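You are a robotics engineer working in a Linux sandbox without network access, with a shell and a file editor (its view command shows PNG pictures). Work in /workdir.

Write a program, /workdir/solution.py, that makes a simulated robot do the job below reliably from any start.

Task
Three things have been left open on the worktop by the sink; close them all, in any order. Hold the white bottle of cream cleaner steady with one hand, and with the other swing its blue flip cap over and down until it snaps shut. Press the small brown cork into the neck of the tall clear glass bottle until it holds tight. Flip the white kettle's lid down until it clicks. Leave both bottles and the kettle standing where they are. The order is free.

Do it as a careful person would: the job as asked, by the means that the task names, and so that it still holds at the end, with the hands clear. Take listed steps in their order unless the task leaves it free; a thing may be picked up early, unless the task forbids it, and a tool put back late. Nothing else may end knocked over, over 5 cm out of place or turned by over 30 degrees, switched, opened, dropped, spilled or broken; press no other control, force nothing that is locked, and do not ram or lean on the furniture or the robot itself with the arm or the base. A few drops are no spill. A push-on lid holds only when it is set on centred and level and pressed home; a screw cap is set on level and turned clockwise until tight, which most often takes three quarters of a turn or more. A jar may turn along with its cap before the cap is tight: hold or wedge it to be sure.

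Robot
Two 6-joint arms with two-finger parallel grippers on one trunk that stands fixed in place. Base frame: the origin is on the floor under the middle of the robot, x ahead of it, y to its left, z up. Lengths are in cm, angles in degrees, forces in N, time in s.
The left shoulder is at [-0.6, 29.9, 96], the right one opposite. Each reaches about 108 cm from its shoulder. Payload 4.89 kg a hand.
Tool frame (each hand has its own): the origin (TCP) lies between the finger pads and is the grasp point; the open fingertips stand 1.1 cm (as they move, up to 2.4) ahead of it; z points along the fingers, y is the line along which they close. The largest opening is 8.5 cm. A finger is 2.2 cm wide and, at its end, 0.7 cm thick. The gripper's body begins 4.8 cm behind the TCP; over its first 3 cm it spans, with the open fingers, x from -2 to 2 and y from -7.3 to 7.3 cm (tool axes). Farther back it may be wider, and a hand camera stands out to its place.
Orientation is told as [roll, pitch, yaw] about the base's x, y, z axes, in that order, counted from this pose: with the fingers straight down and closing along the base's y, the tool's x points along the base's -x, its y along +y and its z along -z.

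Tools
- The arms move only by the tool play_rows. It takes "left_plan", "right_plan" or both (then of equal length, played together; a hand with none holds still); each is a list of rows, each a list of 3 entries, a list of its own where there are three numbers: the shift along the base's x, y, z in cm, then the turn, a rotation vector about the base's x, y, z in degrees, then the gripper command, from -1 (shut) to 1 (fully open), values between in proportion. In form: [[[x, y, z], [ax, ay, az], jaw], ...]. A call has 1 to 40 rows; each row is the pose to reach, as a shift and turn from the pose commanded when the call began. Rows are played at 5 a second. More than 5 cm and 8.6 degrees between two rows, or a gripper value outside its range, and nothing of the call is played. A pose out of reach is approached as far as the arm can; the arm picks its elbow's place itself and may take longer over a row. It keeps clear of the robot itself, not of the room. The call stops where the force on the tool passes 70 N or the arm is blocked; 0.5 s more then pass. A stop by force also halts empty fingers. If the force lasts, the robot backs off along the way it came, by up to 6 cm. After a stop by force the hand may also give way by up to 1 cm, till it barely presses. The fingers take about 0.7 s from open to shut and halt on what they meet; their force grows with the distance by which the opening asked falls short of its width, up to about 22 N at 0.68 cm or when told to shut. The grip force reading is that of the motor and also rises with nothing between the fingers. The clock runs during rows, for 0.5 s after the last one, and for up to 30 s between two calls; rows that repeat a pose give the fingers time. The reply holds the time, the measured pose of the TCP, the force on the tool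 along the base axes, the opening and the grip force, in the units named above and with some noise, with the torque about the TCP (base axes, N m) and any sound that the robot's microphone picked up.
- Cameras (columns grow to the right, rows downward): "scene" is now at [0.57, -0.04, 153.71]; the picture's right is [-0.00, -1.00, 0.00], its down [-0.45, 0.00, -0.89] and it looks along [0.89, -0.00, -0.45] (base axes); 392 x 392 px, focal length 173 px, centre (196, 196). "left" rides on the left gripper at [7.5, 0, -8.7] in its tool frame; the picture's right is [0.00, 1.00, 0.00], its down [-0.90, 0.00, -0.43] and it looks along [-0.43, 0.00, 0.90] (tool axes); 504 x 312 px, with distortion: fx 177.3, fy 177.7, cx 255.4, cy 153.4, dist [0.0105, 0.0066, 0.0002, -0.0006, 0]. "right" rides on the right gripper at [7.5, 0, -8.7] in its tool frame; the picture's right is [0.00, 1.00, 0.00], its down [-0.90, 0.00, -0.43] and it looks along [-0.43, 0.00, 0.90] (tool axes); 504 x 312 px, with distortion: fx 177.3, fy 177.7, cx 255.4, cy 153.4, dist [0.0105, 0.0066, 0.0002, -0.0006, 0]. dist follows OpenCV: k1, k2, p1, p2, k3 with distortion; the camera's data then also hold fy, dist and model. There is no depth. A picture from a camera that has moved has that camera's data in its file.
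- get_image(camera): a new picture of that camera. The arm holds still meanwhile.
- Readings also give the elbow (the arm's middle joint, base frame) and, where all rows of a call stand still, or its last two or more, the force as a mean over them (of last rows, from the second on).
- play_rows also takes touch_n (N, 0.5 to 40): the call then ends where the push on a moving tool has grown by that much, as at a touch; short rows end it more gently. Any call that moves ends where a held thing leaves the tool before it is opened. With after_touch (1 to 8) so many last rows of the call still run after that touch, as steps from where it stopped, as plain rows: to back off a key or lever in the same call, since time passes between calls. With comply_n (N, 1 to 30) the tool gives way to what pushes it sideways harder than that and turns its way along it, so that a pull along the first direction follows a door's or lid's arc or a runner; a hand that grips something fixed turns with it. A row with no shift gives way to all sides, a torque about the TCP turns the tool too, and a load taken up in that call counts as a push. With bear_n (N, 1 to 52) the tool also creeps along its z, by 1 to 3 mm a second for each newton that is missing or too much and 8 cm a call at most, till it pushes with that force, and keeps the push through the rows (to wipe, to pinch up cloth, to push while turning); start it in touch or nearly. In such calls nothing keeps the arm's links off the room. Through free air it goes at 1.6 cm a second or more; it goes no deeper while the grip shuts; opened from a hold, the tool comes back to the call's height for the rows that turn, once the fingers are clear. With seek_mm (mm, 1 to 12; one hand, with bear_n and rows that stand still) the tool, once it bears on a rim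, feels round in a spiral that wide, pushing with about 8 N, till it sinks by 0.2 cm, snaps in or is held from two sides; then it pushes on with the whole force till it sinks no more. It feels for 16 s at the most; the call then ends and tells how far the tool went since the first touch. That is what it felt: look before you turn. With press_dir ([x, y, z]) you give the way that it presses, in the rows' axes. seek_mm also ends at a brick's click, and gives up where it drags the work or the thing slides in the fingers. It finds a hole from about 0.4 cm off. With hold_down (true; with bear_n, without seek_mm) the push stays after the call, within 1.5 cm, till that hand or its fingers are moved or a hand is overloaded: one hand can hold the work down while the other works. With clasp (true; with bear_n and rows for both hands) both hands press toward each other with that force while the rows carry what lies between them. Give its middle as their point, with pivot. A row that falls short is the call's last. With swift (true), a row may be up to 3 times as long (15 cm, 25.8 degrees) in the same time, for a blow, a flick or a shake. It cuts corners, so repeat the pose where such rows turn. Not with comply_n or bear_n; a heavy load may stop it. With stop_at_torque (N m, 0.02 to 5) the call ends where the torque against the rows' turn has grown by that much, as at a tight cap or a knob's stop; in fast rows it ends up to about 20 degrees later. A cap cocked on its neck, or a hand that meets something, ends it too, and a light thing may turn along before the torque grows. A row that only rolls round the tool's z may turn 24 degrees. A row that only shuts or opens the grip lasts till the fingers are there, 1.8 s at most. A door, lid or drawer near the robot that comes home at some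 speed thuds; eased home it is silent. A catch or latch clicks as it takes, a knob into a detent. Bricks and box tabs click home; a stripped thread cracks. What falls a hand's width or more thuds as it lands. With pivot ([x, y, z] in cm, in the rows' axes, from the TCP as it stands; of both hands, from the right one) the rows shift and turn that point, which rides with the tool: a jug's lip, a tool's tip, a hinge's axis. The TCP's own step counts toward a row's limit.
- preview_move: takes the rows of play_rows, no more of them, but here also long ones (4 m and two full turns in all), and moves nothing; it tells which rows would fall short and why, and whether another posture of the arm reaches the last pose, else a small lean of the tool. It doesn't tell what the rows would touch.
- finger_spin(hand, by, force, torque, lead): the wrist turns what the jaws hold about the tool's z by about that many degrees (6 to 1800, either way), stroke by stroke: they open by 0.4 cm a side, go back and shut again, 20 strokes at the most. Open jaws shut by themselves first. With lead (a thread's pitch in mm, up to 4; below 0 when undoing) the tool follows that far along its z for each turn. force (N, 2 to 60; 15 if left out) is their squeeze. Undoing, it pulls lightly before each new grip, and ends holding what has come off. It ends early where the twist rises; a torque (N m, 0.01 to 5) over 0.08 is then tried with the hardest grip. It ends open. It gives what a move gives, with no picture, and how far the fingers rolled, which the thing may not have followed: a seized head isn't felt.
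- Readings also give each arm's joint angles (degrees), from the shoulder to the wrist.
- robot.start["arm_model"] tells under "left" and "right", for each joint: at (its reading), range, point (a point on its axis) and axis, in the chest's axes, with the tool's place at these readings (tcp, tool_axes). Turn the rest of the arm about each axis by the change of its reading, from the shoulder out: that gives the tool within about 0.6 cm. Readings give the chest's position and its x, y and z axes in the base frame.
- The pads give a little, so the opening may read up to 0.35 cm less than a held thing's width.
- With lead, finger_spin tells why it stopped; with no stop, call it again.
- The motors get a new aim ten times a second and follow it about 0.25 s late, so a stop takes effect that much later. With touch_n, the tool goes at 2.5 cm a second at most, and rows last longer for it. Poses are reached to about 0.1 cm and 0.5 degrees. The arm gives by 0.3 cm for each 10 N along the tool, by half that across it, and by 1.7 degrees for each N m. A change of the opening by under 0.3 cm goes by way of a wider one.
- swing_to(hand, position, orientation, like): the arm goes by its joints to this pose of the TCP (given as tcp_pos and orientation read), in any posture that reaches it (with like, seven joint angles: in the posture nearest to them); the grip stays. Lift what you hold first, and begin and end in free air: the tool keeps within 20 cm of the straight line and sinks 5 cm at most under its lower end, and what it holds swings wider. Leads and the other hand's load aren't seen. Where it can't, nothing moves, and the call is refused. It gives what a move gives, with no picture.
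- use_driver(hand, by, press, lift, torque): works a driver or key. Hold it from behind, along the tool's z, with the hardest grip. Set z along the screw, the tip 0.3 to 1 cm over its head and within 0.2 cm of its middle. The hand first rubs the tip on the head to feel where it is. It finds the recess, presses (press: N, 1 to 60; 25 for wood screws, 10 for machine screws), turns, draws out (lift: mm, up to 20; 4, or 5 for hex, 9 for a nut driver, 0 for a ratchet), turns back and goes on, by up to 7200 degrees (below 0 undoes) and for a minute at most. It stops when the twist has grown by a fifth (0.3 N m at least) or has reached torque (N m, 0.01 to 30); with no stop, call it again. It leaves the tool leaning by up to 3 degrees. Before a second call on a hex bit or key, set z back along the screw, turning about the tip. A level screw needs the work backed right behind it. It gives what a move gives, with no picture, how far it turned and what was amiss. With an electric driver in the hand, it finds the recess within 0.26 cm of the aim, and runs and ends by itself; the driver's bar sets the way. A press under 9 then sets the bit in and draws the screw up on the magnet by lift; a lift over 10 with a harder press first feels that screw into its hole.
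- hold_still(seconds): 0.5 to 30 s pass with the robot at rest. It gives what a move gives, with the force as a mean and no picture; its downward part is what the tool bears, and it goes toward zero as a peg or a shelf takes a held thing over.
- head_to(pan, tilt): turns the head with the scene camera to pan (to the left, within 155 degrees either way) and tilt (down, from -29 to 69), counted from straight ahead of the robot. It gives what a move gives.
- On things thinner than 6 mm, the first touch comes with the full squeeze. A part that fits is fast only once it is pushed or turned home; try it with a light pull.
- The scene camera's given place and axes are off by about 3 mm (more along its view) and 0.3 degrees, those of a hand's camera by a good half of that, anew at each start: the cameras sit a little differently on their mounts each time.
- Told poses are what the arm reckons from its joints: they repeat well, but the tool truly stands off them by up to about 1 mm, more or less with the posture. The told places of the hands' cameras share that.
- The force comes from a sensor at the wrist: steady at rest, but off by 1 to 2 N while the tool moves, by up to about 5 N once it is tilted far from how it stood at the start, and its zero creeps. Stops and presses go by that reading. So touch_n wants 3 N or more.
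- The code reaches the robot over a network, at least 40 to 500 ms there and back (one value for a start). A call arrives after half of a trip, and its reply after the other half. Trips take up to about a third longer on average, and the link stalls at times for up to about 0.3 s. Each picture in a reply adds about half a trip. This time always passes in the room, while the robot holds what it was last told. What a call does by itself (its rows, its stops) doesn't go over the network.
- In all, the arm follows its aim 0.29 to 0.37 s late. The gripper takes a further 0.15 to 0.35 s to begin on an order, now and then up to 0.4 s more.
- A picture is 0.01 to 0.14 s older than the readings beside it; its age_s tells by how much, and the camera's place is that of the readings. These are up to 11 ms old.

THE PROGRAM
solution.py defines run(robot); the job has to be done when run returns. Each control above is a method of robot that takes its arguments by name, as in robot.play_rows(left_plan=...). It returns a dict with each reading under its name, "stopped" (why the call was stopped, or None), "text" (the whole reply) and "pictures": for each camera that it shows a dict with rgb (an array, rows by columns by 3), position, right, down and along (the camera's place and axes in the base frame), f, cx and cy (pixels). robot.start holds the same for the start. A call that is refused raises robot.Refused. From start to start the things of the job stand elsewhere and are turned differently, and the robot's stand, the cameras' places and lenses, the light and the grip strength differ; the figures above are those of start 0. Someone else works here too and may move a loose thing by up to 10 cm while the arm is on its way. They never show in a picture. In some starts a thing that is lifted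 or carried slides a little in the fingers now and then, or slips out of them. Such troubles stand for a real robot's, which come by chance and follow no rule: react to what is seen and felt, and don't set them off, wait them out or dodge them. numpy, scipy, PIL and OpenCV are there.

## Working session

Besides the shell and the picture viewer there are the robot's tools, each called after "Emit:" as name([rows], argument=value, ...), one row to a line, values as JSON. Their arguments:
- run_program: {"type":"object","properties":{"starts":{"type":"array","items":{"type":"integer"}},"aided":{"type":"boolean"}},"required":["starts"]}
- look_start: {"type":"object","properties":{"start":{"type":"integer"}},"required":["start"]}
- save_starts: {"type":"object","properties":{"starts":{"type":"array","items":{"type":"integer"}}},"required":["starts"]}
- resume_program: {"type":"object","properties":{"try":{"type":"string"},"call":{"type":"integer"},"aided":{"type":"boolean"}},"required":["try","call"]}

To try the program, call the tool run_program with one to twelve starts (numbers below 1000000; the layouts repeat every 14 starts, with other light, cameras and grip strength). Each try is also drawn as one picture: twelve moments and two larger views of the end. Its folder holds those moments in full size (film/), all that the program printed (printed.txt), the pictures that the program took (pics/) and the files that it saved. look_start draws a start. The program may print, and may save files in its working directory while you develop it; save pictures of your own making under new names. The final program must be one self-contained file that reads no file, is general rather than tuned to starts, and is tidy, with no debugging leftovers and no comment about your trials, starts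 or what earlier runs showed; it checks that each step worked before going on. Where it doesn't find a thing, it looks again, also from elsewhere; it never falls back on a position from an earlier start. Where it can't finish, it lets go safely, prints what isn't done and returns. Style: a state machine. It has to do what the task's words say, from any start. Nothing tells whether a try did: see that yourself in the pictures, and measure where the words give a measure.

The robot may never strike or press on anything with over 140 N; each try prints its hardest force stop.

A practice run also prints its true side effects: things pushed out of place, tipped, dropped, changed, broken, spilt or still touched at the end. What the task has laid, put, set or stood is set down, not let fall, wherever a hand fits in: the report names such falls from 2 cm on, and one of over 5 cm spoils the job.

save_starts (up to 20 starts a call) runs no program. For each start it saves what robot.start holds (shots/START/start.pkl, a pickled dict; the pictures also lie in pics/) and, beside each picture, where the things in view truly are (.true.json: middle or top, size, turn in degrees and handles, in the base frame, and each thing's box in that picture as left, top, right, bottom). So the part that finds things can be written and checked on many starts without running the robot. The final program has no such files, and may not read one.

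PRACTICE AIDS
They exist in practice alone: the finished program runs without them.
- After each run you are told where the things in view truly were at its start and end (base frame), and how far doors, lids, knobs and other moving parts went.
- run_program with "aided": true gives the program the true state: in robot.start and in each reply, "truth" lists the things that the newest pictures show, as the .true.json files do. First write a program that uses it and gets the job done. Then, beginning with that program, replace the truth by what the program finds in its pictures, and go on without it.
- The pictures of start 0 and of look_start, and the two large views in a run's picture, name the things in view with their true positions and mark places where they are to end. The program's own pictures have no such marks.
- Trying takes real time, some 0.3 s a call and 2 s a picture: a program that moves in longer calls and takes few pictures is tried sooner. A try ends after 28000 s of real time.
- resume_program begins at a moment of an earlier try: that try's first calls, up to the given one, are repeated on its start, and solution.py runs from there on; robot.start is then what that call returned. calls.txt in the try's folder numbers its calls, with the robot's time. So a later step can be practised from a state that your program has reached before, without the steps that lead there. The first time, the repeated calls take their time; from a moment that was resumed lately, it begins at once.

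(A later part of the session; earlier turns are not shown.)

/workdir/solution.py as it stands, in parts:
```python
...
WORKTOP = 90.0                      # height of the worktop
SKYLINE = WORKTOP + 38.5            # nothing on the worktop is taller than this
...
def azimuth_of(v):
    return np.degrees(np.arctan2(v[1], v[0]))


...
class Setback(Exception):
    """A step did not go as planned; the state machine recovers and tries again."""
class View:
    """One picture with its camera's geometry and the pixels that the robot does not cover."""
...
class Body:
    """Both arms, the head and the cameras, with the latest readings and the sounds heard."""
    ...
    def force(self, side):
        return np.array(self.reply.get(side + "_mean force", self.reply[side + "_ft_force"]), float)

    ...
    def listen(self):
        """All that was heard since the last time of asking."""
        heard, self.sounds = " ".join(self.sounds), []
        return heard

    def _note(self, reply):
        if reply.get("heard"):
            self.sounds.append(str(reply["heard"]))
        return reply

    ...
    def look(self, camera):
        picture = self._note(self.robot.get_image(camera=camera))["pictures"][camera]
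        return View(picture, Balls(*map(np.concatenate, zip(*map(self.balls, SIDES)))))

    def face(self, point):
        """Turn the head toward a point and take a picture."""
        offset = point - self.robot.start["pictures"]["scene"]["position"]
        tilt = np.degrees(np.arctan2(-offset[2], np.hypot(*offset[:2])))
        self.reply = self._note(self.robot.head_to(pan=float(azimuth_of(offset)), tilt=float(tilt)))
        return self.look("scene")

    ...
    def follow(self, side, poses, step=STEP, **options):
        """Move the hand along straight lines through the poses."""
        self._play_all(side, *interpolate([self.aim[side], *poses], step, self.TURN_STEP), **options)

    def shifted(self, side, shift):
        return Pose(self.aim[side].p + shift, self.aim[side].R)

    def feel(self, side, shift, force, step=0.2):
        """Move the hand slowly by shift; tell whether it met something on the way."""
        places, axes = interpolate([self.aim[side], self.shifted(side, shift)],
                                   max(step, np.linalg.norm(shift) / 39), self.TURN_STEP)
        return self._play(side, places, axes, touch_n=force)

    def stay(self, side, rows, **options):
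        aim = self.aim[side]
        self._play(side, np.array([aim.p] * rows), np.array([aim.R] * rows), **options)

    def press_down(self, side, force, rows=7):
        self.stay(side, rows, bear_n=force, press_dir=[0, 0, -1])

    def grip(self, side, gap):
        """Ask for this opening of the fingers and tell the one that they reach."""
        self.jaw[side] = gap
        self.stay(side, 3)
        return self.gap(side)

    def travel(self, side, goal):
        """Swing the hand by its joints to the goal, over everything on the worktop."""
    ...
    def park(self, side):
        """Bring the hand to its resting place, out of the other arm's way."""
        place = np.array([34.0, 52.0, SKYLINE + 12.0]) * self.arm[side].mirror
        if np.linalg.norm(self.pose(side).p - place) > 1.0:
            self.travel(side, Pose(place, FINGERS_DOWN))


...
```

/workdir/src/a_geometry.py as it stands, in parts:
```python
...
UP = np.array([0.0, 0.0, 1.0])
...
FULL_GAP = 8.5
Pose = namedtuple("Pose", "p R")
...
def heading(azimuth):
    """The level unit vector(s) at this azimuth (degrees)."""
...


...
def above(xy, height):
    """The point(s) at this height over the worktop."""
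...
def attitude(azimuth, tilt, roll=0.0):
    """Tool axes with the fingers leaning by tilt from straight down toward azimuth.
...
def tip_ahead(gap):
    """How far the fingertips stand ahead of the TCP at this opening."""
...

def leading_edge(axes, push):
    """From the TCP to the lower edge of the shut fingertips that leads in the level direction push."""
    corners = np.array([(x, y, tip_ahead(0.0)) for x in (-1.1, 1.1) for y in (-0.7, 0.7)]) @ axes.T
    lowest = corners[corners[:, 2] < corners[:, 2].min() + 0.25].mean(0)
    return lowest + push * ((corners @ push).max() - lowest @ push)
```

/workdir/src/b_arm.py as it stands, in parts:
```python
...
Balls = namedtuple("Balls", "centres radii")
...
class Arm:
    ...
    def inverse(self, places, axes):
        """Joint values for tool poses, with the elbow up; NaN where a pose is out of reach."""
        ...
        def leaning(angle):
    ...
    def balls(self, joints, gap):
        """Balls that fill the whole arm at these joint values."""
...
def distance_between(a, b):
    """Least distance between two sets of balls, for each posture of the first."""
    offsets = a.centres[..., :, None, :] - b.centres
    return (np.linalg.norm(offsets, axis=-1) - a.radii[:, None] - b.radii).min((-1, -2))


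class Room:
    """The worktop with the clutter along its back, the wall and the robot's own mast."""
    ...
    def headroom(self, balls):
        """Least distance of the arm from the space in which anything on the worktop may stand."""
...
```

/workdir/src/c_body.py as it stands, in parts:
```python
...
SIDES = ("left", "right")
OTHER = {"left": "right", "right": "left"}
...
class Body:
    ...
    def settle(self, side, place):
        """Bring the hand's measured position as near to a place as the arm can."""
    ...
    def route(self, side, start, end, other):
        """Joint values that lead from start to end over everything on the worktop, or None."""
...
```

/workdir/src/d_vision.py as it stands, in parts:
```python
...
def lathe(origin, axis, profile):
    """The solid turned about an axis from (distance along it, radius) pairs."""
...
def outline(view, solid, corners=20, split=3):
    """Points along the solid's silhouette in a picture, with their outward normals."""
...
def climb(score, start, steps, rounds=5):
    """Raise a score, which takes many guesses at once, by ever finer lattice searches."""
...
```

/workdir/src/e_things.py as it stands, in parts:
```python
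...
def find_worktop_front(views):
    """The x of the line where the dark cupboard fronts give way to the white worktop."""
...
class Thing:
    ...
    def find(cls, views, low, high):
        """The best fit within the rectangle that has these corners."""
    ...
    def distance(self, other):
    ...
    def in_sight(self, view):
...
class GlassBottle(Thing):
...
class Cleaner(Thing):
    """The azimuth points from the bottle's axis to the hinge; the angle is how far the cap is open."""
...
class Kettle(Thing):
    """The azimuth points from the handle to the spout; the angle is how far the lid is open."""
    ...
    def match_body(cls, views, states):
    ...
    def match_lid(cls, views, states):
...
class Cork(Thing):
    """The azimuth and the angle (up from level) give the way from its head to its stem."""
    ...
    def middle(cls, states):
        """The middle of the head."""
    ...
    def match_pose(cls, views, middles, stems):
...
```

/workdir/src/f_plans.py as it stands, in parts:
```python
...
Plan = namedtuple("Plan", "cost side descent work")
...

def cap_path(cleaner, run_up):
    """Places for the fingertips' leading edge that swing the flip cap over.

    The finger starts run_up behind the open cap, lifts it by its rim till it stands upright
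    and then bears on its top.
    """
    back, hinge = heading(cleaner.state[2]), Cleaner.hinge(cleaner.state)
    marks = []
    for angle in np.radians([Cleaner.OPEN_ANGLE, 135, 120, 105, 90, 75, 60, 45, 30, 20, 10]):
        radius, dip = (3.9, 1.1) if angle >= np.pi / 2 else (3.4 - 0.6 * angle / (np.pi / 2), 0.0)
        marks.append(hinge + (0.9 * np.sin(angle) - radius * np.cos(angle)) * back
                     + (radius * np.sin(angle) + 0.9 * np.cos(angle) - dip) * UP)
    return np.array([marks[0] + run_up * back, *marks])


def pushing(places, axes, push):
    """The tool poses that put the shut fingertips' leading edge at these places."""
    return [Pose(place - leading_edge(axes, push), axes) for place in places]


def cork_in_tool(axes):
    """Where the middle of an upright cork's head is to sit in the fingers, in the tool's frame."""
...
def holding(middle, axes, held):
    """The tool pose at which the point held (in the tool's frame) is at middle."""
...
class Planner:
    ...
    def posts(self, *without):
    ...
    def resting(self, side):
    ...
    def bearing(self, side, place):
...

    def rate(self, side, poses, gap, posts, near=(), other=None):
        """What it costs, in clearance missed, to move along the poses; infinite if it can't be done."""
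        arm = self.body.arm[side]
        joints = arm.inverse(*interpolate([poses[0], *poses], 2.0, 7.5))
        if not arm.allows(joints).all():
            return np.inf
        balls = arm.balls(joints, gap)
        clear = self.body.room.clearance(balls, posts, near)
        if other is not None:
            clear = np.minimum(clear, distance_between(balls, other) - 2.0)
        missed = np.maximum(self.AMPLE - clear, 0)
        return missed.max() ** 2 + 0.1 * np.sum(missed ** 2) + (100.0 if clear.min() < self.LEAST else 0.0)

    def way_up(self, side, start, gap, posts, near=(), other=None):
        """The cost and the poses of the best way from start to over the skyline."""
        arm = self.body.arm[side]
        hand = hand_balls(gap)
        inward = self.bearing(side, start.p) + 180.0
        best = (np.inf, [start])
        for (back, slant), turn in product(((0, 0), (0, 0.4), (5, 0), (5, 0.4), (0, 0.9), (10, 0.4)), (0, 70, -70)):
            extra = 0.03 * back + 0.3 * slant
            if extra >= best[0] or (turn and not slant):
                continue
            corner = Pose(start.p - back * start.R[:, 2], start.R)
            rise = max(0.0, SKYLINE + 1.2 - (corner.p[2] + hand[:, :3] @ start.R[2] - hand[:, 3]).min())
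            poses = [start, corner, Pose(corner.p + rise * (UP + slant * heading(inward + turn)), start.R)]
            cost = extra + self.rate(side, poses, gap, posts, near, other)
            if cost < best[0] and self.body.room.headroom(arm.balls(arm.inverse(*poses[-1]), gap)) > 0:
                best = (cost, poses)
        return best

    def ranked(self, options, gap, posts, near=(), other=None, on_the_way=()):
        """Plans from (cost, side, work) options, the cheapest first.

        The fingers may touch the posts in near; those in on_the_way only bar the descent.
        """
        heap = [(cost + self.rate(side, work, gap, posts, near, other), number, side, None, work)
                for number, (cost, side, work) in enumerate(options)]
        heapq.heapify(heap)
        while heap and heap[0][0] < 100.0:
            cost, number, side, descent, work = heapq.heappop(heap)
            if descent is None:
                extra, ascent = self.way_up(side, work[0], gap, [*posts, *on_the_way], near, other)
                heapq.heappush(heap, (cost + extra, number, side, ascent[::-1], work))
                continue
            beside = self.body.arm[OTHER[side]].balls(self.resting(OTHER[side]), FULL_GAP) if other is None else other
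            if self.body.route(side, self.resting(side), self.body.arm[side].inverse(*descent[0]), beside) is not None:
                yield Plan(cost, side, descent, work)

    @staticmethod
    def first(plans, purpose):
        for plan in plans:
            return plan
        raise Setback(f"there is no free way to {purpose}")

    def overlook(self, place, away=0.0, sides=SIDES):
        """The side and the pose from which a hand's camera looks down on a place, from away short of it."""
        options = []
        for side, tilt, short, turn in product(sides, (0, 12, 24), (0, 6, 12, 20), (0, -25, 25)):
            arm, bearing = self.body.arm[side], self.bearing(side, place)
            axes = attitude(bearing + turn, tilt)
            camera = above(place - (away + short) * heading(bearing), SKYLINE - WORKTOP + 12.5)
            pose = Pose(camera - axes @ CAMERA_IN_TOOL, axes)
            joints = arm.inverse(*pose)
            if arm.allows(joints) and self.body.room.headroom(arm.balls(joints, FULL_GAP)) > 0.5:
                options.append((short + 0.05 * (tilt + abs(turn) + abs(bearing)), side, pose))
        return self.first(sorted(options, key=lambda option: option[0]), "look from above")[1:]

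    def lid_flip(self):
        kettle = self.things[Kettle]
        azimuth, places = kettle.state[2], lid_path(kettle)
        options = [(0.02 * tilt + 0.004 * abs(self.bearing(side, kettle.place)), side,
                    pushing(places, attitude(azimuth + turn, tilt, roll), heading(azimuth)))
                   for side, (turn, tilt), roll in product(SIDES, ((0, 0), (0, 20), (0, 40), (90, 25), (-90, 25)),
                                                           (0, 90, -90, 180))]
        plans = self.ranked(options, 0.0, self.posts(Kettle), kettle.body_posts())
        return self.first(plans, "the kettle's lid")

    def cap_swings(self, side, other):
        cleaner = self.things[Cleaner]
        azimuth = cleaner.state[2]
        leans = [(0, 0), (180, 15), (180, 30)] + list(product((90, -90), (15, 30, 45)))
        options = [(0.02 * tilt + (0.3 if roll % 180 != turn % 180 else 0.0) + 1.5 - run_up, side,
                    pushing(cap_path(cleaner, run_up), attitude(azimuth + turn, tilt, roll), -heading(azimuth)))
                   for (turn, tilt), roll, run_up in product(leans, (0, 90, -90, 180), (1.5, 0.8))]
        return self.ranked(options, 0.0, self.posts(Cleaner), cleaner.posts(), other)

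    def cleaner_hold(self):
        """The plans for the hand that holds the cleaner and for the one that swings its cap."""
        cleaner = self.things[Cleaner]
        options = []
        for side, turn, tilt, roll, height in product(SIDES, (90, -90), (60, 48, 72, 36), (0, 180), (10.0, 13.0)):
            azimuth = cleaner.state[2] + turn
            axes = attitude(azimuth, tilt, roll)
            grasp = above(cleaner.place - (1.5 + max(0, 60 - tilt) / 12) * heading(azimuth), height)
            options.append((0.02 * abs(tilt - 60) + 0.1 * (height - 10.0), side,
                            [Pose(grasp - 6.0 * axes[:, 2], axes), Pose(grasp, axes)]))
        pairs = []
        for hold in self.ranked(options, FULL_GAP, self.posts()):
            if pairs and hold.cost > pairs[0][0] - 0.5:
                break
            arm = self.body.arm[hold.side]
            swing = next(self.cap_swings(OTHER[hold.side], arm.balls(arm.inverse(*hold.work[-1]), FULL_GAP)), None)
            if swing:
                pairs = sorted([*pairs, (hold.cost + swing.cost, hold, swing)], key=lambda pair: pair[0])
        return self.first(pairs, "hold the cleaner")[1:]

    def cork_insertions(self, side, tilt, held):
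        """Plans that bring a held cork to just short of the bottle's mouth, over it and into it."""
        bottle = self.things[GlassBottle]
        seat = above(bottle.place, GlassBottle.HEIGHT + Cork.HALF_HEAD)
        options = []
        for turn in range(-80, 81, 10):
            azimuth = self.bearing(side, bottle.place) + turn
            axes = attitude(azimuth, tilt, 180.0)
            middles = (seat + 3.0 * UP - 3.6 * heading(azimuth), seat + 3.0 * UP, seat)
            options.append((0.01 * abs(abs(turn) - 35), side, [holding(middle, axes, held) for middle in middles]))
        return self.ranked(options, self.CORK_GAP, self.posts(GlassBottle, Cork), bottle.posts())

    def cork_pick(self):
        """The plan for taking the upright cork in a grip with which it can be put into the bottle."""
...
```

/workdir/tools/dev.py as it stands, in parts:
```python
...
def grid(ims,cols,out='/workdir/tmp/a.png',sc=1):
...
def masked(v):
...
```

View /workdir/tmp/a.png

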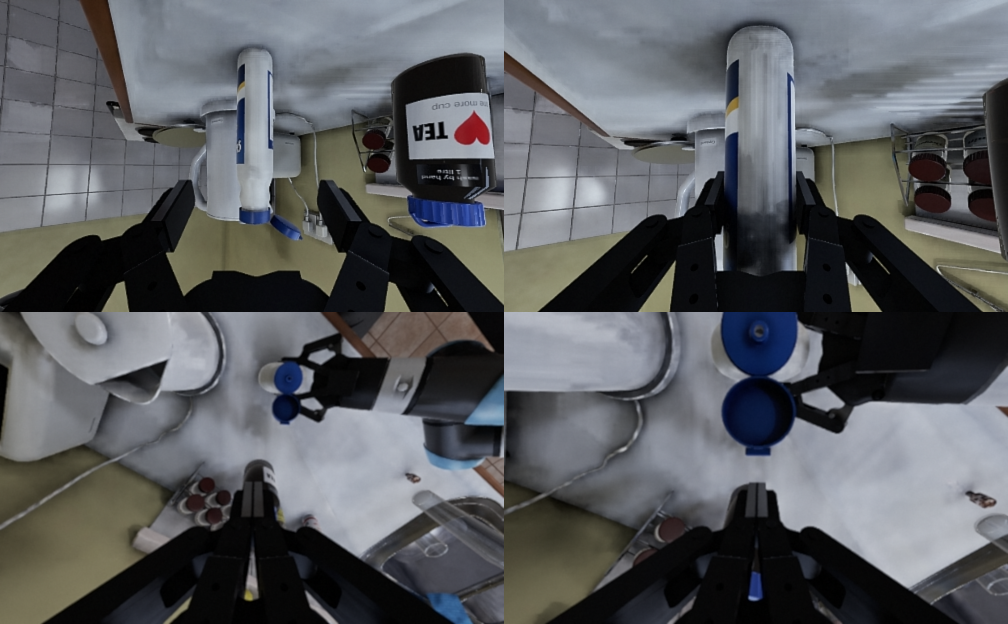

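```bash
cd /workdir; python - <<'E'
p='src/a_geometry.py'; s=open(p).read()
a=s.index("def leading_edge")
s=s[:a]+'''def leaning(azimuth, forward, sideways, roll):
    """Tool axes with the fingers leaning from straight down toward azimuth and to the left of it."""
    aside = Rotation.from_rotvec(sideways * heading(azimuth), degrees=True).as_matrix()
    return aside @ attitude(azimuth, forward, roll)


def leading_edge(axes, push):
    """From the TCP to the lower edge of the shut fingertips that leads in the level direction push."""
    corners = np.array(list(product((-1.1, 1.1), (-0.7, 0.7), tip_ahead(0.0) - np.array([0.0, 1.0])))) @ axes.T
    lowest = corners[corners[:, 2] < corners[:, 2].min() + 0.25].mean(0)
    return lowest + push * ((corners @ push).max() - lowest @ push)


'''
open(p,'w').write(s)
p='src/f_plans.py'; s=open(p).read()
a=s.index("def cap_path"); b=s.index("def pushing")
s=s[:a]+'''def cap_path(cleaner, run_up):
    """Places for the fingertips' leading edge that swing the flip cap over.

    The finger starts run_up behind the open cap, lifts it by its rim till it stands upright
    and then bears on its top.
    """
    back, hinge = heading(cleaner.state[2]), Cleaner.hinge(cleaner.state)
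    marks = []
    for angle in np.radians([Cleaner.OPEN_ANGLE, 135, 120, 105, 90, 75, 60, 45, 30, 20, 10]):
        radius, dip = (3.9, 1.3) if angle >= np.pi / 2 else (3.4 - 0.6 * angle / (np.pi / 2), 0.0)
        marks.append(hinge + (0.9 * np.sin(angle) - radius * np.cos(angle) - 0.2 * dip) * back
                     + (radius * np.sin(angle) + 0.9 * np.cos(angle) - dip) * UP)
    return np.array([marks[0] + (run_up + 0.3) * back, *marks])


'''+s[b:]
a=s.index("        heap = [(cost + self.rate"); b=s.index("    @staticmethod\n    def first")
s=s[:a]+'''        heap = [(cost, number, 0, Plan(cost, side, None, work)) for number, (cost, side, work) in enumerate(options)]
        heapq.heapify(heap)
        while heap and heap[0][0] < 100.0:
            cost, number, stage, plan = heapq.heappop(heap)
            if stage == 0:
                cost += self.rate(plan.side, plan.work, gap, posts, near, other)
            elif stage == 1:
                extra, ascent = self.way_up(plan.side, plan.work[0], gap, posts, near, other)
                cost += extra
                plan = plan._replace(cost=cost, descent=ascent[::-1])
            else:
                if self.reachable(plan, other):
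                    yield plan
                continue
            heapq.heappush(heap, (cost, number, stage + 1, plan))

    def reachable(self, plan, other):
        """Whether the arm can get from its rest to the top of the descent, past the other arm."""
        if other is None:
            other = self.body.arm[OTHER[plan.side]].balls(self.resting(OTHER[plan.side]), FULL_GAP)
        top = self.body.arm[plan.side].inverse(*plan.descent[0])
        return self.body.route(plan.side, self.resting(plan.side), top, other) is not None

'''+s[b:]
s=s.replace(''', other=None, on_the_way=()):
        """Plans from (cost, side, work) options, the cheapest first.

        The fingers may touch the posts in near; those in on_the_way only bar the descent.
        """''',''', other=None):
        """Plans from (cost, side, work) options, the cheapest first.  The fingers may touch the posts in near."""''')
a=s.index("        leans = [(0, 0), (180, 15)"); b=s.index("        return self.ranked(options, 0.0, self.posts(Cleaner)")
s=s[:a]+'''        options = []
        for run_up in (1.5, 0.8):
            places = cap_path(cleaner, run_up)
            for (forward, cost), sideways, roll in product(
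                    ((15, 0.0), (0, 0.1), (30, 0.3), (-12, 1.0), (-24, 2.5)), range(-45, 46, 15), (0, 90, -90, 180)):
                axes = leaning(azimuth + 180.0, forward, sideways, roll)
                options.append((cost + 0.02 * abs(sideways) + (0.3 if roll % 180 else 0.0) + 1.5 - run_up, side,
                                pushing(places, axes, -heading(azimuth))))
'''+s[b:]
a=s.index("        for side, turn, tilt, roll, height in product(SIDES, (90, -90)"); b=s.index("        pairs = []")
s=s[:a]+'''        for side, turn, tilt, roll, height in product(SIDES, (90, -90), (62, 72, 52, 82, 44), (0, 180), (10.0, 13.0)):
            azimuth = cleaner.state[2] + turn
            axes = attitude(azimuth, tilt, roll)
            grasp = above(cleaner.place - (1.6 + max(0, 72 - tilt) / 28) * heading(azimuth), height)
            options.append((0.02 * abs(tilt - 65) + 0.1 * (height - 10.0), side,
                            [Pose(grasp - 9.0 * axes[:, 2], axes), Pose(grasp, axes)]))
'''+s[b:]
s=s.replace('''                    pushing(places, attitude(azimuth + turn, tilt, roll), heading(azimuth)))
                   for side, (turn, tilt), roll in product(SIDES, ((0, 0), (0, 20), (0, 40), (90, 25), (-90, 25)),
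                                                           (0, 90, -90, 180))]''','''                    pushing(places, leaning(azimuth, forward, sideways, roll), heading(azimuth)))
                   for side, forward, sideways, roll in product(SIDES, (0, 20, 40), (0, 25, -25), (0, 90, -90, 180))]''')
s=s.replace("options = [(0.02 * tilt + 0.004 * abs(self.bearing(side, kettle.place)), side,","options = [(0.02 * (forward + abs(sideways)) + 0.004 * abs(self.bearing(side, kettle.place)), side,")
s=s.replace("for (back, slant), turn in product(((0, 0), (0, 0.4), (5, 0), (5, 0.4), (0, 0.9), (10, 0.4)), (0, 70, -70)):","for (back, slant), turn in product(((0, 0), (0, 0.4), (5, 0), (5, 0.4), (0, 0.9), (10, 0.4)), (0, 50, -50)):")
open(p,'w').write(s)
E
sed -i 's/print(s,.K.,k,.\\n   C.,tryit(P.cleaner_hold),.\\n   cork.,tryit(P.cork_pick))/print(s,tryit(P.cleaner_hold))/' tools/t2.py; python tools/t2.py
```

```text
0 l c0.9 az-58 t62 r0 [ 0.   0.  30.6] | r c0.6 az-148 t15 r0 [-15.2  -8.2  19.2] 1.1s
1 l c1.9 az-30 t44 r0 [ 0.   0.  21.7] | r c6.5 az60 t24 r180 [-10.  -14.   19.1] 2.6s
2 r c0.9 az-42 t62 r0 [ 0.   0.  30.6] | l c0.6 az-132 t15 r-0 [-14.1   9.9  19.2] 0.8s
3 r c0.9 az87 t62 r0 [ 0.   0.  30.6] | l c0.6 az177 t15 r0 [-14.   10.   19.2] 1.0s
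4 r c0.9 az71 t62 r0 [ 0.   0.  30.6] | l c0.3 az-19 t30 r-0 [ 0.   0.  19.1] 0.2s
5 r c0.9 az85 t62 r0 [ 0.   0.  30.6] | l c0.3 az-5 t30 r-0 [ 0.   0.  19.1] 0.1s
6 l c0.9 az-116 t62 r0 [ 0.   0.  30.6] | r c10.3 az64 t45 r-0 [-1.5 -3.2 19. ] 34.4s
7 l c0.9 az-47 t62 r0 [ 0.   0.  30.6] | r c7.7 az43 t24 r0 [-11.1 -13.1  19.1] 2.6s
8 l c0.9 az-89 t62 r0 [ 0.   0.  30.6] | r c0.5 az-179 t15 r-0 [-7.2  2.6 19.2] 0.2s
9 l c1.1 az21 t62 r0 [ 0.   0.  30.6] | r c5.1 az-69 t12 r180 [-14.9   8.8  19.2] 9.6s
10 l c0.9 az-11 t62 r-0 [ 0.   0.  30.6] | r c0.3 az79 t30 r180 [ 0.   0.  19.1] 0.1s
11 r c0.9 az6 t62 r0 [ 0.   0.  30.6] | l c3.0 az6 t15 r90 [-13.3  11.   19.2] 4.5s
12 l c0.9 az2 t62 r0 [ 0.   0.  30.6] | r c0.3 az92 t30 r0 [ 0.   0.  19.1] 0.1s
13 r c2.3 az130 t44 r0 [-18.3   6.7  21.7] | l c0.7 az-140 t15 r-180 [-15.3   8.   19.2] 0.6s
```

```bash
cd /workdir; python - <<'E'
p='src/b_arm.py'; s=open(p).read()
s=s.replace('''    offsets = a.centres[..., :, None, :] - b.centres
    return (np.linalg.norm(offsets, axis=-1) - a.radii[:, None] - b.radii).min((-1, -2))
''','''    squares = np.sum(a.centres ** 2, -1)[..., None] + np.sum(b.centres ** 2, -1) - 2 * a.centres @ b.centres.T
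    return ((np.sqrt(np.maximum(squares, 0)) - b.radii).min(-1) - a.radii).min(-1)
''')
open(p,'w').write(s)
p='src/f_plans.py'; s=open(p).read()
s=s.replace('''        for hold in self.ranked(options, FULL_GAP, self.posts()):
''','''        for hold in self.ranked(options, FULL_GAP, self.posts()):
            if sum(hold.side == tried.side and np.linalg.norm(hold.work[-1].p - tried.work[-1].p) < 1.5
                   for _, tried, _ in pairs) >= 2:
                continue
''')
open(p,'w').write(s)
E
cat > src/g_job.py <<'E'
# ---------------------------------------------------------------------------------------------
# The job as a state machine: each state does one step, checks it and returns the next state
# ---------------------------------------------------------------------------------------------

class Job:
    KINDS = (Kettle, Cleaner, GlassBottle, Cork)
    UNDONE = {Kettle: "the kettle's lid is not shut",
              Cleaner: "the cream cleaner's cap is not shut",
              Cork: "the cork is not fast in the glass bottle"}
    TRIES = 6

    def __init__(self, robot):
        self.body = Body(robot)
        self.things = {}
        self.planner = Planner(self.body, self.things)
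        self.tries = dict.fromkeys(self.UNDONE, 0)
        self.done = set()
        self.surveys = 0
        self.plan = self.hold = self.held = None

    def run(self):
        state = self.survey
        while state:
            try:
                state = state()
            except (Setback, self.body.robot.Refused) as setback:
                print(f"Setback in {state.__name__}: {setback}")
                state = self.finish if state == self.recover else self.recover

    # Keeping track of the things

    def update(self, view, target=None):
        """Fit the things anew to a picture; tell whether the target or another one has moved."""
        moved = False
        for kind, thing in list(self.things.items()):
            if kind is not target and (kind in self.done or not thing.in_sight(view)):
                continue
            found = kind.fit([view], thing.state)
            if not found.sure:
                found = kind.find([view], thing.state[:2] - 13.0, thing.state[:2] + 13.0)
            if not found.sure:
                if kind is target:
                    thing.score = 0.0
                    raise Setback(f"the {kind.NAME} is not where it was")
            elif kind is target or found.distance(thing) > 2.0:
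                moved |= found.distance(thing) > 1.5
                self.things[kind] = found
        return moved

    def sight(self, kind):
        """Look down on a thing with one hand's camera, the other arm being out of the way."""
        side, pose = self.planner.overlook(self.things[kind].place)
        self.body.park(OTHER[side])
        self.body.travel(side, pose)
        self.update(self.body.look(side), kind)

    def confirm(self, side, kind):
        if self.update(self.body.look(side), kind):
            raise Setback(f"something at the {kind.NAME} has been moved")

    def enter(self, plan, gap):
        """Bring the plan's hand to the top of its descent."""
        self.body.jaw[plan.side] = gap
        self.body.travel(plan.side, plan.descent[0])

    def withdraw(self, side, other=None):
        """Take the hand up to over the skyline by the clearest way."""
        body = self.body
        if body.room.headroom(body.balls(side)) < 0:
            poses = self.planner.way_up(side, body.aim[side], body.gap(side), self.planner.posts(Cork),
                                        other=body.balls(OTHER[side]))[1]
            body.follow(side, poses[1:], step=3.0)

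    # States: finding out what there is to do

    def survey(self):
        """Look over the whole worktop with both hands and the head; each survey from other places."""
        body = self.body
        shift = ((0, 0), (-4, 7), (4, -7))[self.surveys % 3]
        self.surveys += 1
        views = []
        for places in ({"left": 42.0, "right": -10.0}, {"right": -38.0, "left": 16.0}):
            for side, y in places.items():
                body.jaw[side] = FULL_GAP
                body.travel(side, Pose(np.array([52.0 + shift[0], y + shift[1], SKYLINE + 12.5]), attitude(0, 12)))
            views += [body.look(side) for side in SIDES]
        for side in SIDES:
            body.park(side)
        views.append(body.face(above((76.0, 0.0), 0.0)))
        body.room = Room(find_worktop_front(views))
        for kind in self.KINDS:
            if kind not in self.done:
                self.things[kind] = kind.find(views, (body.room.front + 2.0, -62.0), (body.room.front + 44.0, 62.0))
        return self.choose

    def choose(self):
        left = [kind for kind in self.UNDONE if kind not in self.done and self.tries[kind] < self.TRIES]
        if not left:
            return self.finish
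        kind = min(left, key=lambda kind: self.tries[kind] // 3)
        self.tries[kind] += 1
        if not all(self.things[needed].sure for needed in ((Cork, GlassBottle) if kind is Cork else (kind,))):
            return self.survey
        return {Kettle: self.flip_lid, Cleaner: self.hold_cleaner, Cork: self.take_cork}[kind]

    # States: the kettle

    def flip_lid(self):
        body = self.body
        self.sight(Kettle)
        self.plan = plan = self.planner.lid_flip()
        body.park(OTHER[plan.side])
        self.enter(plan, 0.0)
        self.confirm(plan.side, Kettle)
        body.listen()
        body.follow(plan.side, plan.descent[1:], step=2.0)
        body.follow(plan.side, plan.work[1:], step=1.2)
        return self.latch_lid

    def latch_lid(self):
        """Press the lid home unless it has clicked by itself, and see that it is down."""
        body, side, kettle = self.body, self.plan.side, self.things[Kettle]
        body.stay(side, 3)
        clicked = "click" in body.listen()
        if not clicked and body.feel(side, -7.5 * UP, 5.0, step=0.3):
            body.press_down(side, 15.0)
            clicked = "click" in body.listen()
        self.withdraw(side)
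        body.travel(side, self.planner.overlook(kettle.place, sides=[side])[1])
        view = body.look(side)
        print("lid", clicked, Kettle.match_lid([view], kettle.state))
        if not clicked:
            raise Setback("the kettle's lid did not click")
        kettle.state[3] = 0.0
        self.done.add(Kettle)
        return self.choose

    # States: the cream cleaner

    def hold_cleaner(self):
        body = self.body
        self.sight(Cleaner)
        self.hold, self.plan = hold, swing = self.planner.cleaner_hold()
        planned = self.things[Cleaner]
        body.park(swing.side)
        self.enter(hold, FULL_GAP)
        body.follow(hold.side, hold.descent[1:], step=3.0)
        self.enter(swing, 0.0)
        self.confirm(hold.side, Cleaner)
        self.confirm(swing.side, Cleaner)
        print("grasp shift", self.things[Cleaner].state - planned.state)
        body.follow(hold.side, hold.work[1:], step=2.0)
        gap = body.grip(hold.side, 0.0)
        if abs(gap - Cleaner.THICKNESS) > 0.8:
            raise Setback("the cleaner is not in the fingers")
        return self.swing_cap

    def swing_cap(self):
        body, side = self.body, self.plan.side
        self.confirm(side, Cleaner)
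        self.plan = plan = self.planner.first(self.planner.cap_swings(side, body.balls(OTHER[side])), "the cap")
        self.enter(plan, 0.0)
        body.listen()
        body.follow(side, plan.descent[1:], step=2.5)
        body.look(side)
        body.follow(side, plan.work[1:], step=0.6)
        return self.snap_cap

    def snap_cap(self):
        body, side, cleaner = self.body, self.plan.side, self.things[Cleaner]
        body.stay(side, 2)
        free = body.force(side)[2]
        if body.feel(side, -1.6 * UP, 4.0):
            body.press_down(side, 12.0 + free)
        now = body.pose(side)
        height = (now.p + leading_edge(now.R, UP * 0))[2] - WORKTOP
        heard = body.listen()
        print("cap", height, heard)
        body.follow(side, [body.shifted(side, 2.5 * UP)], step=1.5)
        self.withdraw(side)
        body.look(side)
        if "click" not in heard or abs(height - Cleaner.CAP_TOP) > 0.6:
            raise Setback("the cap did not snap shut")
        cleaner.state[3] = 0.0
        self.done.add(Cleaner)
        return self.release_cleaner

    def release_cleaner(self):
        body, hold = self.body, self.hold
        body.park(OTHER[hold.side])
        body.grip(hold.side, FULL_GAP)
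        body.follow(hold.side, hold.descent[::-1], step=3.0)
        self.hold = None
        return self.choose

    # States: the cork

    def take_cork(self):
        body = self.body
        self.sight(Cork)
        if self.things[Cork].state[3] != Cork.UPRIGHT:
            raise Setback("the cork has fallen over")
        self.plan = plan = self.planner.cork_pick()
        side, axes = plan.side, plan.work[0].R
        body.park(OTHER[side])
        self.enter(plan, Planner.CORK_GAP)
        body.follow(side, plan.descent[1:], step=3.0)
        self.confirm(side, Cork)
        middle, self.held = Cork.middle(self.things[Cork].state), cork_in_tool(axes)
        body.follow(side, [holding(middle + rise * UP, axes, self.held) for rise in (3.0, 0.0)], step=1.5)
        body.look(side)
        gap = body.grip(side, 0.0)
        if abs(gap - 2 * Cork.RADIUS) > 0.4:
            raise Setback("the cork is not in the fingers")
        body.look(side)
        body.follow(side, plan.descent[::-1], step=3.0)
        return self.carry_cork

    def carry_cork(self):
        body, side = self.body, self.plan.side
        self.update(body.look(side))
        tilt = np.degrees(np.arccos(-body.aim[side].R[2, 2]))
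        self.plan = plan = self.planner.first(self.planner.cork_insertions(side, tilt, self.held), "the bottle's mouth")
        self.enter(plan, 0.0)
        body.follow(side, plan.descent[1:], step=2.0)
        return self.seat_cork

    def seat_cork(self):
        body, side, axes = self.body, self.plan.side, self.plan.work[0].R
        view = body.look(side)
        self.update(view, GlassBottle)
        now = body.pose(side)
        expected = now.p + now.R @ self.held
        seen, score = climb(lambda xy: Cork.match_pose([view], above(xy, expected[2] - WORKTOP), -UP), expected[:2], (0.2, 0.2))
        print("in hand", seen - expected[:2], score)
        self.held = (above(seen, expected[2] - WORKTOP) - now.p) @ now.R
        over = above(self.things[GlassBottle].place, GlassBottle.HEIGHT + Cork.STEM_END + 0.8)
        for offset in [np.zeros(3), *(0.3 * heading(np.arange(0.0, 360.0, 60.0)))]:
            pose = holding(over + offset, now.R, self.held)
            body.follow(side, [Pose(pose.p, axes)], step=1.5)
            body.settle(side, pose.p)
            body.look(side)
            body.stay(side, 2)
            free = body.force(side)[2]
            body.listen()
            body.feel(side, -2.8 * UP, 3.0)
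            depth = pose.p[2] - body.pose(side).p[2] - 0.8
            print("depth", offset, depth, free)
            if depth > 0.8:
                body.press_down(side, 13.0 + free)
                heard = body.listen()
                print("heard", heard)
                if "snap" in heard:
                    body.follow(side, [body.shifted(side, 0.6 * UP)], step=0.1)
                    body.stay(side, 2)
                    print("pull", body.force(side)[2] - free)
                    body.feel(side, -1.0 * UP, 5.0, step=0.1)
                    body.grip(side, Planner.CORK_GAP)
                    body.look(side)
                    self.done.add(Cork)
                    self.held = None
                    body.follow(side, [body.shifted(side, 3.0 * UP)], step=1.5)
                    self.withdraw(side)
                    return self.choose
            body.follow(side, [Pose(pose.p, axes)], step=1.0)
        return self.finish

    # States: ending

    def recover(self):
        body = self.body
        order = sorted(SIDES, key=lambda side: -body.pose(side).p[2])
        for side in order:
            if body.gap(side) > 1.0:
                body.grip(side, FULL_GAP)
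            self.withdraw(side)
            body.park(side)
        self.hold = self.held = None
        return self.choose

    def finish(self):
        for side in SIDES:
            self.withdraw(side)
            self.body.park(side)
        for kind, message in self.UNDONE.items():
            if kind not in self.done:
                print("Not done:", message)


def run(robot):
    Job(robot).run()
E
cat > exp/rec.py <<'E'


# ---- dev recorder
import pickle, sys, time
np.set_printoptions(precision=2,suppress=True,linewidth=200)
_n=[0]
def _who():
    f=sys._getframe(2); names=[]
    while f and f.f_code.co_name!='run': names.append(f.f_code.co_name); f=f.f_back
    return names[-1] if names else 'run'
def _rec(self,camera):
    r=self._note(self.robot.get_image(camera=camera)); p=r['pictures'][camera]
    balls=Balls(*map(np.concatenate, zip(*map(self.balls, SIDES))))
    _n[0]+=1
    pickle.dump(dict(p,truth=r.get('truth'),cam=camera,reply={k:v for k,v in self.reply.items() if k not in('pictures','text')}),open(f'v{_n[0]:02d}_{_who()}.pkl','wb'))
    _log(f'look v{_n[0]:02d} {camera} {_who()}')
    return View(p,balls)
Body.look=_rec
def _log(*a): print(*a,file=open('log.txt','a'))
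_play=Body._play
def _p(self,side,places,axes,**o):
    s=_play(self,side,places,axes,**o); r=self.reply
    _log(f"{r['t']:6.1f} {_who()} {side[0]} n{len(places)}",o or '',r[side+'_tcp_pos'],'err',np.array(r[side+'_tcp_pos'])-places[-1],'F',r[side+'_ft_force'],'gap',r[side+'_opening'],r.get('heard') or '',r['stopped'] or '')
    return s
Body._play=_p
for _k in (Kettle,Cleaner,GlassBottle,Cork):
    pass
_upd=Job.update
def _u(self,view,target=None):
    try: return _upd(self,view,target)
    finally: _log('   things',*[f'{k.__name__}{t.state} {t.score:.2f}' for k,t in self.things.items()])
Job.update=_u
_first=Planner.first
def _f(plans,purpose):
    r=_first(plans,purpose)
    for p in ([r] if isinstance(r,Plan) else r):
        if isinstance(p,Plan):
            R=p.work[0].R; z=R[:,2]; tilt=np.degrees(np.arccos(np.clip(-z[2],-1,1))); az=azimuth_of(z) if tilt>1 else 0
            _log('   plan',purpose,'%s c%.1f az%.0f t%.0f r%.0f %s'%(p.side[0],p.cost,az,tilt,np.degrees(Rotation.from_matrix(attitude(az,tilt).T@R).as_rotvec()[2]),p.descent[0].p-p.work[0].p))
    return r
Planner.first=staticmethod(_f)
E
cat > build.sh <<'E'
#!/bin/sh
# build.sh [extra files]: solution.py = src + extras (dev recorder, experiments)
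cd /workdir; cat src/[a-z]_*.py "$@" > solution.py; python -m py_compile solution.py && python -m pyflakes solution.py 2>/dev/null | head
E
chmod +x build.sh; ./build.sh exp/rec.py
```

```text
(no output)
```

Emit:
run_program(starts=[0,1,6], aided=true)

```text
start 0: the program ran to its end; ended at 372 s after 154 calls; force stops 0; side effects: none; picture: runs/013_start0/film.png
truly, at the start (base frame, cm): cream cleaner middle [60.2, -13.5, 100.3], turned -58.0 degrees; cream cleaner flip lid middle [63.5, -11.4, 111.4], turned to 150.0 degrees (shut 0.0, open 150.0); tall glass bottle middle [59.3, 45.8, 107.5], turned -180.0 degrees; kettle lid middle [63.8, -38.7, 121.4], turned to 81.9 degrees (shut 0.0, open 82.0)
truly, at the end (base frame, cm): cream cleaner middle [60.2, -13.5, 100.3], turned -58.0 degrees; cream cleaner flip lid middle [63.5, -11.4, 111.4], turned to 150.0 degrees (shut 0.0, open 150.0); tall glass bottle middle [59.3, 45.8, 107.5], turned -180.0 degrees; kettle lid middle [63.8, -38.7, 121.4], turned to 81.9 degrees (shut 0.0, open 82.0); tall bottle's cork middle [59.3, 45.8, 125.4], turned -153.0 degrees
truly, parts that move: cream cleaner flip lid turns from 0 (shut) to 150 (open) degrees: 150 at the start, 150 to 150 on the way, 150 at the end; kettle lid turns from 0 (shut) to 82 (open) degrees: 81.9 at the start, 81.9 to 81.9 on the way, 81.9 at the end; toaster lever slides from 0 (shut) to 58 (open) mm: -0 at the start, -0 to -0 on the way, -0 at the end; browning dial turns from 0 (shut) to 270 (open) degrees: 0 at the start, 0 to 0 on the way, 0 at the end; kettle switch turns from 0 (shut) to 14 (open) degrees: -0 at the start, -0 to -0 on the way, -0 at the end; toaster cancel button slides from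 0 (shut) to 4 (open) mm: -0 at the start, -0 to -0 on the way, -0 at the end
Setback in flip_lid: something at the kettle has been moved
Setback in flip_lid: the kettle is not where it was
Setback in hold_cleaner: something at the cream cleaner has been moved
Setback in hold_cleaner: something at the cream cleaner has been moved
Setback in hold_cleaner: something at the cream cleaner has been moved
in hand [ 0.16 -0.15] 0.39408975667442325
depth [0. 0. 0.] 1.0976179907575954 2.13
heard snap
pull 0.1499999999999999
Setback in flip_lid: the kettle is not where it was
Setback in flip_lid: something at the kettle has been moved
Setback in hold_cleaner: something at the cream cleaner has been moved
Setback in hold_cleaner: something at the cream cleaner has been moved
Setback in hold_cleaner: something at the cream cleaner has been moved
Not done: the kettle's lid is not shut
Not done: the cream cleaner's cap is not shut

start 1: the program ran to its end; ended at 384 s after 169 calls; force stops 0; side effects: none; picture: runs/013_start1/film.png
truly, at the start (base frame, cm): cream cleaner middle [53.6, 23.5, 100.3], turned -30.0 degrees; cream cleaner flip lid middle [55.6, 26.9, 111.4], turned to 150.0 degrees (shut 0.0, open 150.0); tall glass bottle middle [68.9, 13.6, 107.5], turned -83.0 degrees; kettle lid middle [63.8, -38.7, 121.4], turned to 81.9 degrees (shut 0.0, open 82.0)
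truly, at the end (base frame, cm): cream cleaner middle [53.6, 23.5, 100.3], turned -30.0 degrees; cream cleaner flip lid middle [55.6, 26.9, 111.4], turned to 150.0 degrees (shut 0.0, open 150.0); tall glass bottle middle [68.9, 13.6, 107.5], turned -83.0 degrees; kettle lid middle [63.8, -38.7, 121.4], turned to 81.9 degrees (shut 0.0, open 82.0)
truly, parts that move: cream cleaner flip lid turns from 0 (shut) to 150 (open) degrees: 150 at the start, 150 to 150 on the way, 150 at the end; kettle lid turns from 0 (shut) to 82 (open) degrees: 81.9 at the start, 81.9 to 81.9 on the way, 81.9 at the end; toaster lever slides from 0 (shut) to 58 (open) mm: -0 at the start, -0 to -0 on the way, -0 at the end; browning dial turns from 0 (shut) to 270 (open) degrees: 0 at the start, 0 to 0 on the way, 0 at the end
Setback in flip_lid: something at the kettle has been moved
Setback in flip_lid: the kettle is not where it was
Setback in hold_cleaner: the cream cleaner is not where it was
Setback in hold_cleaner: the cream cleaner is not where it was
in hand [0.23 0.07] 0.46161614505821824
depth [0. 0. 0.] -0.04237243291139525 1.37
depth [0.3 0.  0. ] 1.0776275670886093 1.27
heard snap
pull 2.46
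Setback in flip_lid: the kettle is not where it was
Setback in flip_lid: the kettle is not where it was
Setback in hold_cleaner: the cream cleaner is not where it was
Setback in hold_cleaner: the cream cleaner is not where it was
Not done: the kettle's lid is not shut
Not done: the cream cleaner's cap is not shut

start 6: the program ran to its end; ended at 350 s after 148 calls; force stops 0; side effects: tall bottle/cap is still touched; picture: runs/013_start6/film.png
truly, at the start (base frame, cm): cream cleaner middle [50.7, 4.0, 100.3], turned -116.0 degrees; cream cleaner flip lid middle [54.2, 2.2, 111.4], turned to 150.0 degrees (shut 0.0, open 150.0); tall glass bottle middle [61.4, -0.8, 107.5], turned 105.0 degrees; kettle lid middle [63.8, -43.7, 121.4], turned to 81.9 degrees (shut 0.0, open 82.0)
truly, at the end (base frame, cm): cream cleaner middle [50.7, 4.0, 100.3], turned -116.0 degrees; cream cleaner flip lid middle [54.2, 2.2, 111.4], turned to 150.0 degrees (shut 0.0, open 150.0); tall glass bottle middle [61.4, -0.8, 107.5], turned 105.0 degrees; kettle lid middle [63.8, -43.7, 121.4], turned to 81.9 degrees (shut 0.0, open 82.0); tall bottle's cork middle [34.8, 52.0, 138.1], turned 138.0 degrees
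truly, parts that move: cream cleaner flip lid turns from 0 (shut) to 150 (open) degrees: 150 at the start, 150 to 150 on the way, 150 at the end; kettle lid turns from 0 (shut) to 82 (open) degrees: 81.9 at the start, 81.9 to 81.9 on the way, 81.9 at the end; toaster lever slides from 0 (shut) to 58 (open) mm: -0 at the start, -0 to -0 on the way, -0 at the end; browning dial turns from 0 (shut) to 270 (open) degrees: 0 at the start, 0 to 0 on the way, 0 at the end; kettle switch turns from 0 (shut) to 14 (open) degrees: -0 at the start, -0 to -0 on the way, -0 at the end; toaster cancel button slides from 0 (shut) to 4 (open) mm: -0 at the start, -0 to -0 on the way, -0 at the end; front left hotplate knob turns from 0 (shut) to 220 (open) degrees: 0 at the start, 0 to 0 on the way, 0 at the end
Setback in flip_lid: something at the kettle has been moved
Setback in flip_lid: something at the kettle has been moved
Setback in flip_lid: something at the kettle has been moved
Setback in hold_cleaner: something at the cream cleaner has been moved
Setback in hold_cleaner: something at the cream cleaner has been moved
Setback in hold_cleaner: something at the cream cleaner has been moved
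Setback in take_cork: the cork is not where it was
in hand [ 0.06 -0.01] 0.4905010809572544
depth [0. 0. 0.] 1.947617990757604 1.05
heard 
depth [0.3 0.  0. ] 2.0576179907576035 0.92
heard 
depth [0.15 0.26 0.  ] 1.9676179907576 1.09
heard 
depth [-0.15  0.26  0.  ] 2.0876179907576047 1.1
heard 
depth [-0.3  0.   0. ] 1.9176179907576028 0.97
heard 
depth [-0.15 -0.26  0.  ] 1.977617990757605 0.89
heard 
depth [ 0.15 -0.26  0.  ] 2.0276179907576024 0.8
heard 
Not done: the kettle's lid is not shut
Not done: the cream cleaner's cap is not shut
Not done: the cork is not fast in the glass bottle
```

```bash
cd /workdir; grep -E "look|things|plan" runs/013_start0/log.txt | head -48 | cut -c1-220; echo; grep -E "look|things" runs/013_start6/log.txt | tail -22| cut -c1-220
```

```text
look v01 left survey
look v02 right survey
look v03 left survey
look v04 right survey
look v05 scene survey
look v06 right flip_lid
   things Kettle[ 78.91 -45.6  265.94  82.  ] 0.31 Cleaner[ 60.05 -13.33  32.   150.5 ] 0.63 GlassBottle[59.12 45.9 ] 0.56 Cork[ 56.74  35.05   0.   -90.  ] 0.44
   plan the kettle's lid r c0.5 az-4 t25 r90 [0.   0.   2.77]
look v07 right flip_lid
   things Kettle[ 67.56 -33.17 153.5   82.  ] 0.67 Cleaner[ 60.05 -13.33  32.   150.5 ] 0.63 GlassBottle[59.12 45.9 ] 0.56 Cork[ 56.74  35.05   0.   -90.  ] 0.44
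look v08 right flip_lid
   things Kettle[ 67.56 -33.17 153.5   82.  ] 0.00 Cleaner[ 60.05 -13.33  32.   150.5 ] 0.63 GlassBottle[59.12 45.9 ] 0.56 Cork[ 56.74  35.05   0.   -90.  ] 0.44
look v09 left survey
look v10 right survey
look v11 left survey
look v12 right survey
look v13 scene survey
look v14 right hold_cleaner
   things Kettle[ 67.58 -33.39  54.    82.  ] 0.42 Cleaner[ 59.85 -13.78  32.   148.5 ] 0.80 GlassBottle[59.1  45.87] 0.57 Cork[ 56.67  35.06   0.   -90.  ] 0.44
   plan hold the cleaner l c0.9 az-58 t62 r0 [ 0.    0.   30.61]
   plan hold the cleaner r c0.7 az-148 t15 r0 [-15.19  -8.15  19.15]
look v15 left hold_cleaner
   things Kettle[ 53.9  -42.19 202.38  82.  ] 0.39 Cleaner[ 60.05 -13.26  32.   150.  ] 0.51 GlassBottle[59.1  45.87] 0.57 Cork[ 56.67  35.06   0.   -90.  ] 0.44
look v16 right hold_cleaner
   things Kettle[ 53.9  -42.19 202.38  82.  ] 0.39 Cleaner[ 59.85 -13.81  32.   143.5 ] 0.79 GlassBottle[59.1  45.87] 0.57 Cork[ 56.67  35.06   0.   -90.  ] 0.44
   plan hold the cleaner l c0.9 az-58 t62 r0 [ 0.    0.   30.61]
   plan hold the cleaner r c0.8 az-148 t15 r0 [-15.19  -8.15  19.15]
look v17 left hold_cleaner
   things Kettle[ 53.9  -42.19 202.38  82.  ] 0.39 Cleaner[ 60.05 -13.28  31.5  150.5 ] 0.50 GlassBottle[59.1  45.87] 0.57 Cork[ 56.67  35.06   0.   -90.  ] 0.44
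look v18 right hold_cleaner
   things Kettle[ 66.81 -33.62  65.38  82.  ] 0.47 Cleaner[ 60.23 -13.28  49.5   88.5 ] 0.42 GlassBottle[59.1  45.87] 0.57 Cork[ 56.67  35.06   0.   -90.  ] 0.44
look v19 right hold_cleaner
   things Kettle[ 66.81 -33.62  65.38  82.  ] 0.47 Cleaner[ 59.85 -13.78  32.   142.5 ] 0.80 GlassBottle[59.1  45.87] 0.57 Cork[ 56.67  35.06   0.   -90.  ] 0.44
   plan hold the cleaner l c0.9 az-58 t62 r0 [ 0.    0.   30.61]
   plan hold the cleaner r c0.8 az-148 t15 r0 [-15.19  -8.15  19.15]
look v20 left hold_cleaner
   things Kettle[ 53.55 -41.22 198.69  82.  ] 0.45 Cleaner[ 60.   -13.28  31.   150.5 ] 0.51 GlassBottle[59.1  45.87] 0.57 Cork[ 56.67  35.06   0.   -90.  ] 0.44
look v21 left take_cork
   things Kettle[ 53.55 -41.22 198.69  82.  ] 0.45 Cleaner[ 60.   -13.28  31.   150.5 ] 0.51 GlassBottle[59.1  45.87] 0.57 Cork[ 56.78  34.94   0.   -90.  ] 0.55
   plan the cork l c0.1 az22 t36 r180 [ 0.    0.   33.68]
look v22 left take_cork
   things Kettle[ 53.55 -41.22 198.69  82.  ] 0.45 Cleaner[ 60.   -13.28  31.   150.5 ] 0.51 GlassBottle[59.1  45.87] 0.57 Cork[ 57.01  35.06   0.   -90.  ] 0.51
look v23 left take_cork
look v24 left take_cork
look v25 left carry_cork
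   things Kettle[ 53.55 -41.22 198.69  82.  ] 0.45 Cleaner[ 60.   -13.28  31.   150.5 ] 0.51 GlassBottle[59.1  45.87] 0.57 Cork[ 59.06  24.82 228.44   0.  ] 0.32
   plan the bottle's mouth l c0.1 az-36 t36 r180 [0.   0.   1.03]
look v26 left seat_cork

look v19 left survey
look v20 right survey
look v21 left survey
look v22 right survey
look v23 scene survey
look v24 left take_cork
   things Kettle[ 67.75 -38.49  55.25  82.  ] 0.46 Cleaner[ 50.68   3.96 333.   143.  ] 0.72 GlassBottle[61.32 -0.93] 0.52 Cork[ 56.91  29.66   0.   -90.  ] 0.49
look v25 left take_cork
   things Kettle[ 67.75 -38.49  55.25  82.  ] 0.46 Cleaner[ 50.68   3.96 333.   143.  ] 0.72 GlassBottle[61.32 -0.93] 0.52 Cork[ 57.04  29.93   0.   -90.  ] 0.54
look v26 left take_cork
look v27 left take_cork
look v28 left carry_cork
   things Kettle[ 67.75 -38.49  55.25  82.  ] 0.46 Cleaner[ 50.68   3.96 333.   143.  ] 0.72 GlassBottle[61.32 -0.93] 0.52 Cork[44.34 41.39 79.69  0.  ] 0.41
look v29 left seat_cork
   things Kettle[ 67.75 -38.49  55.25  82.  ] 0.46 Cleaner[ 50.68   3.96 333.   143.  ] 0.72 GlassBottle[60.47  2.95] 0.49 Cork[44.34 41.39 79.69  0.  ] 0.41
look v30 left seat_cork
look v31 left seat_cork
look v32 left seat_cork
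look v33 left seat_cork
look v34 left seat_cork
look v35 left seat_cork
look v36 left seat_cork
```

```bash
cd /workdir; python - <<'E'
exec(open('tools/dev.py').read())
def draw(v,solids):
    im=masked(v)
    for s in solids:
        for p in outline(v,s).pixels:
            if np.abs(p).max()<2000: cv2.circle(im,(int(round(p[0])),int(round(p[1]))),1,(0,255,0),-1)
    return im
st=np.array([67.8,-33.5,52,82.]); f=above(st,0)
S=[lathe(f,UP,Kettle.BODY),lathe(f,UP,Kettle.RIM),lathe(f,UP,Kettle.BASE),Kettle.lid(st)]
V=views('runs/013_start0'); W=views('runs/013_start6')
ims=[draw(V[5],S),draw(V[6],S),masked(V[17]),masked(W[28]),masked(V[25]),masked(V[23])]
for v in (V[5],V[6]): print(Kettle.match_body([v],st),Kettle.match_lid([v],st))
grid(ims,2)
E
```

```text
0.08249635125567781 0.0
0.49556214261958725 0.2426332937479347
```

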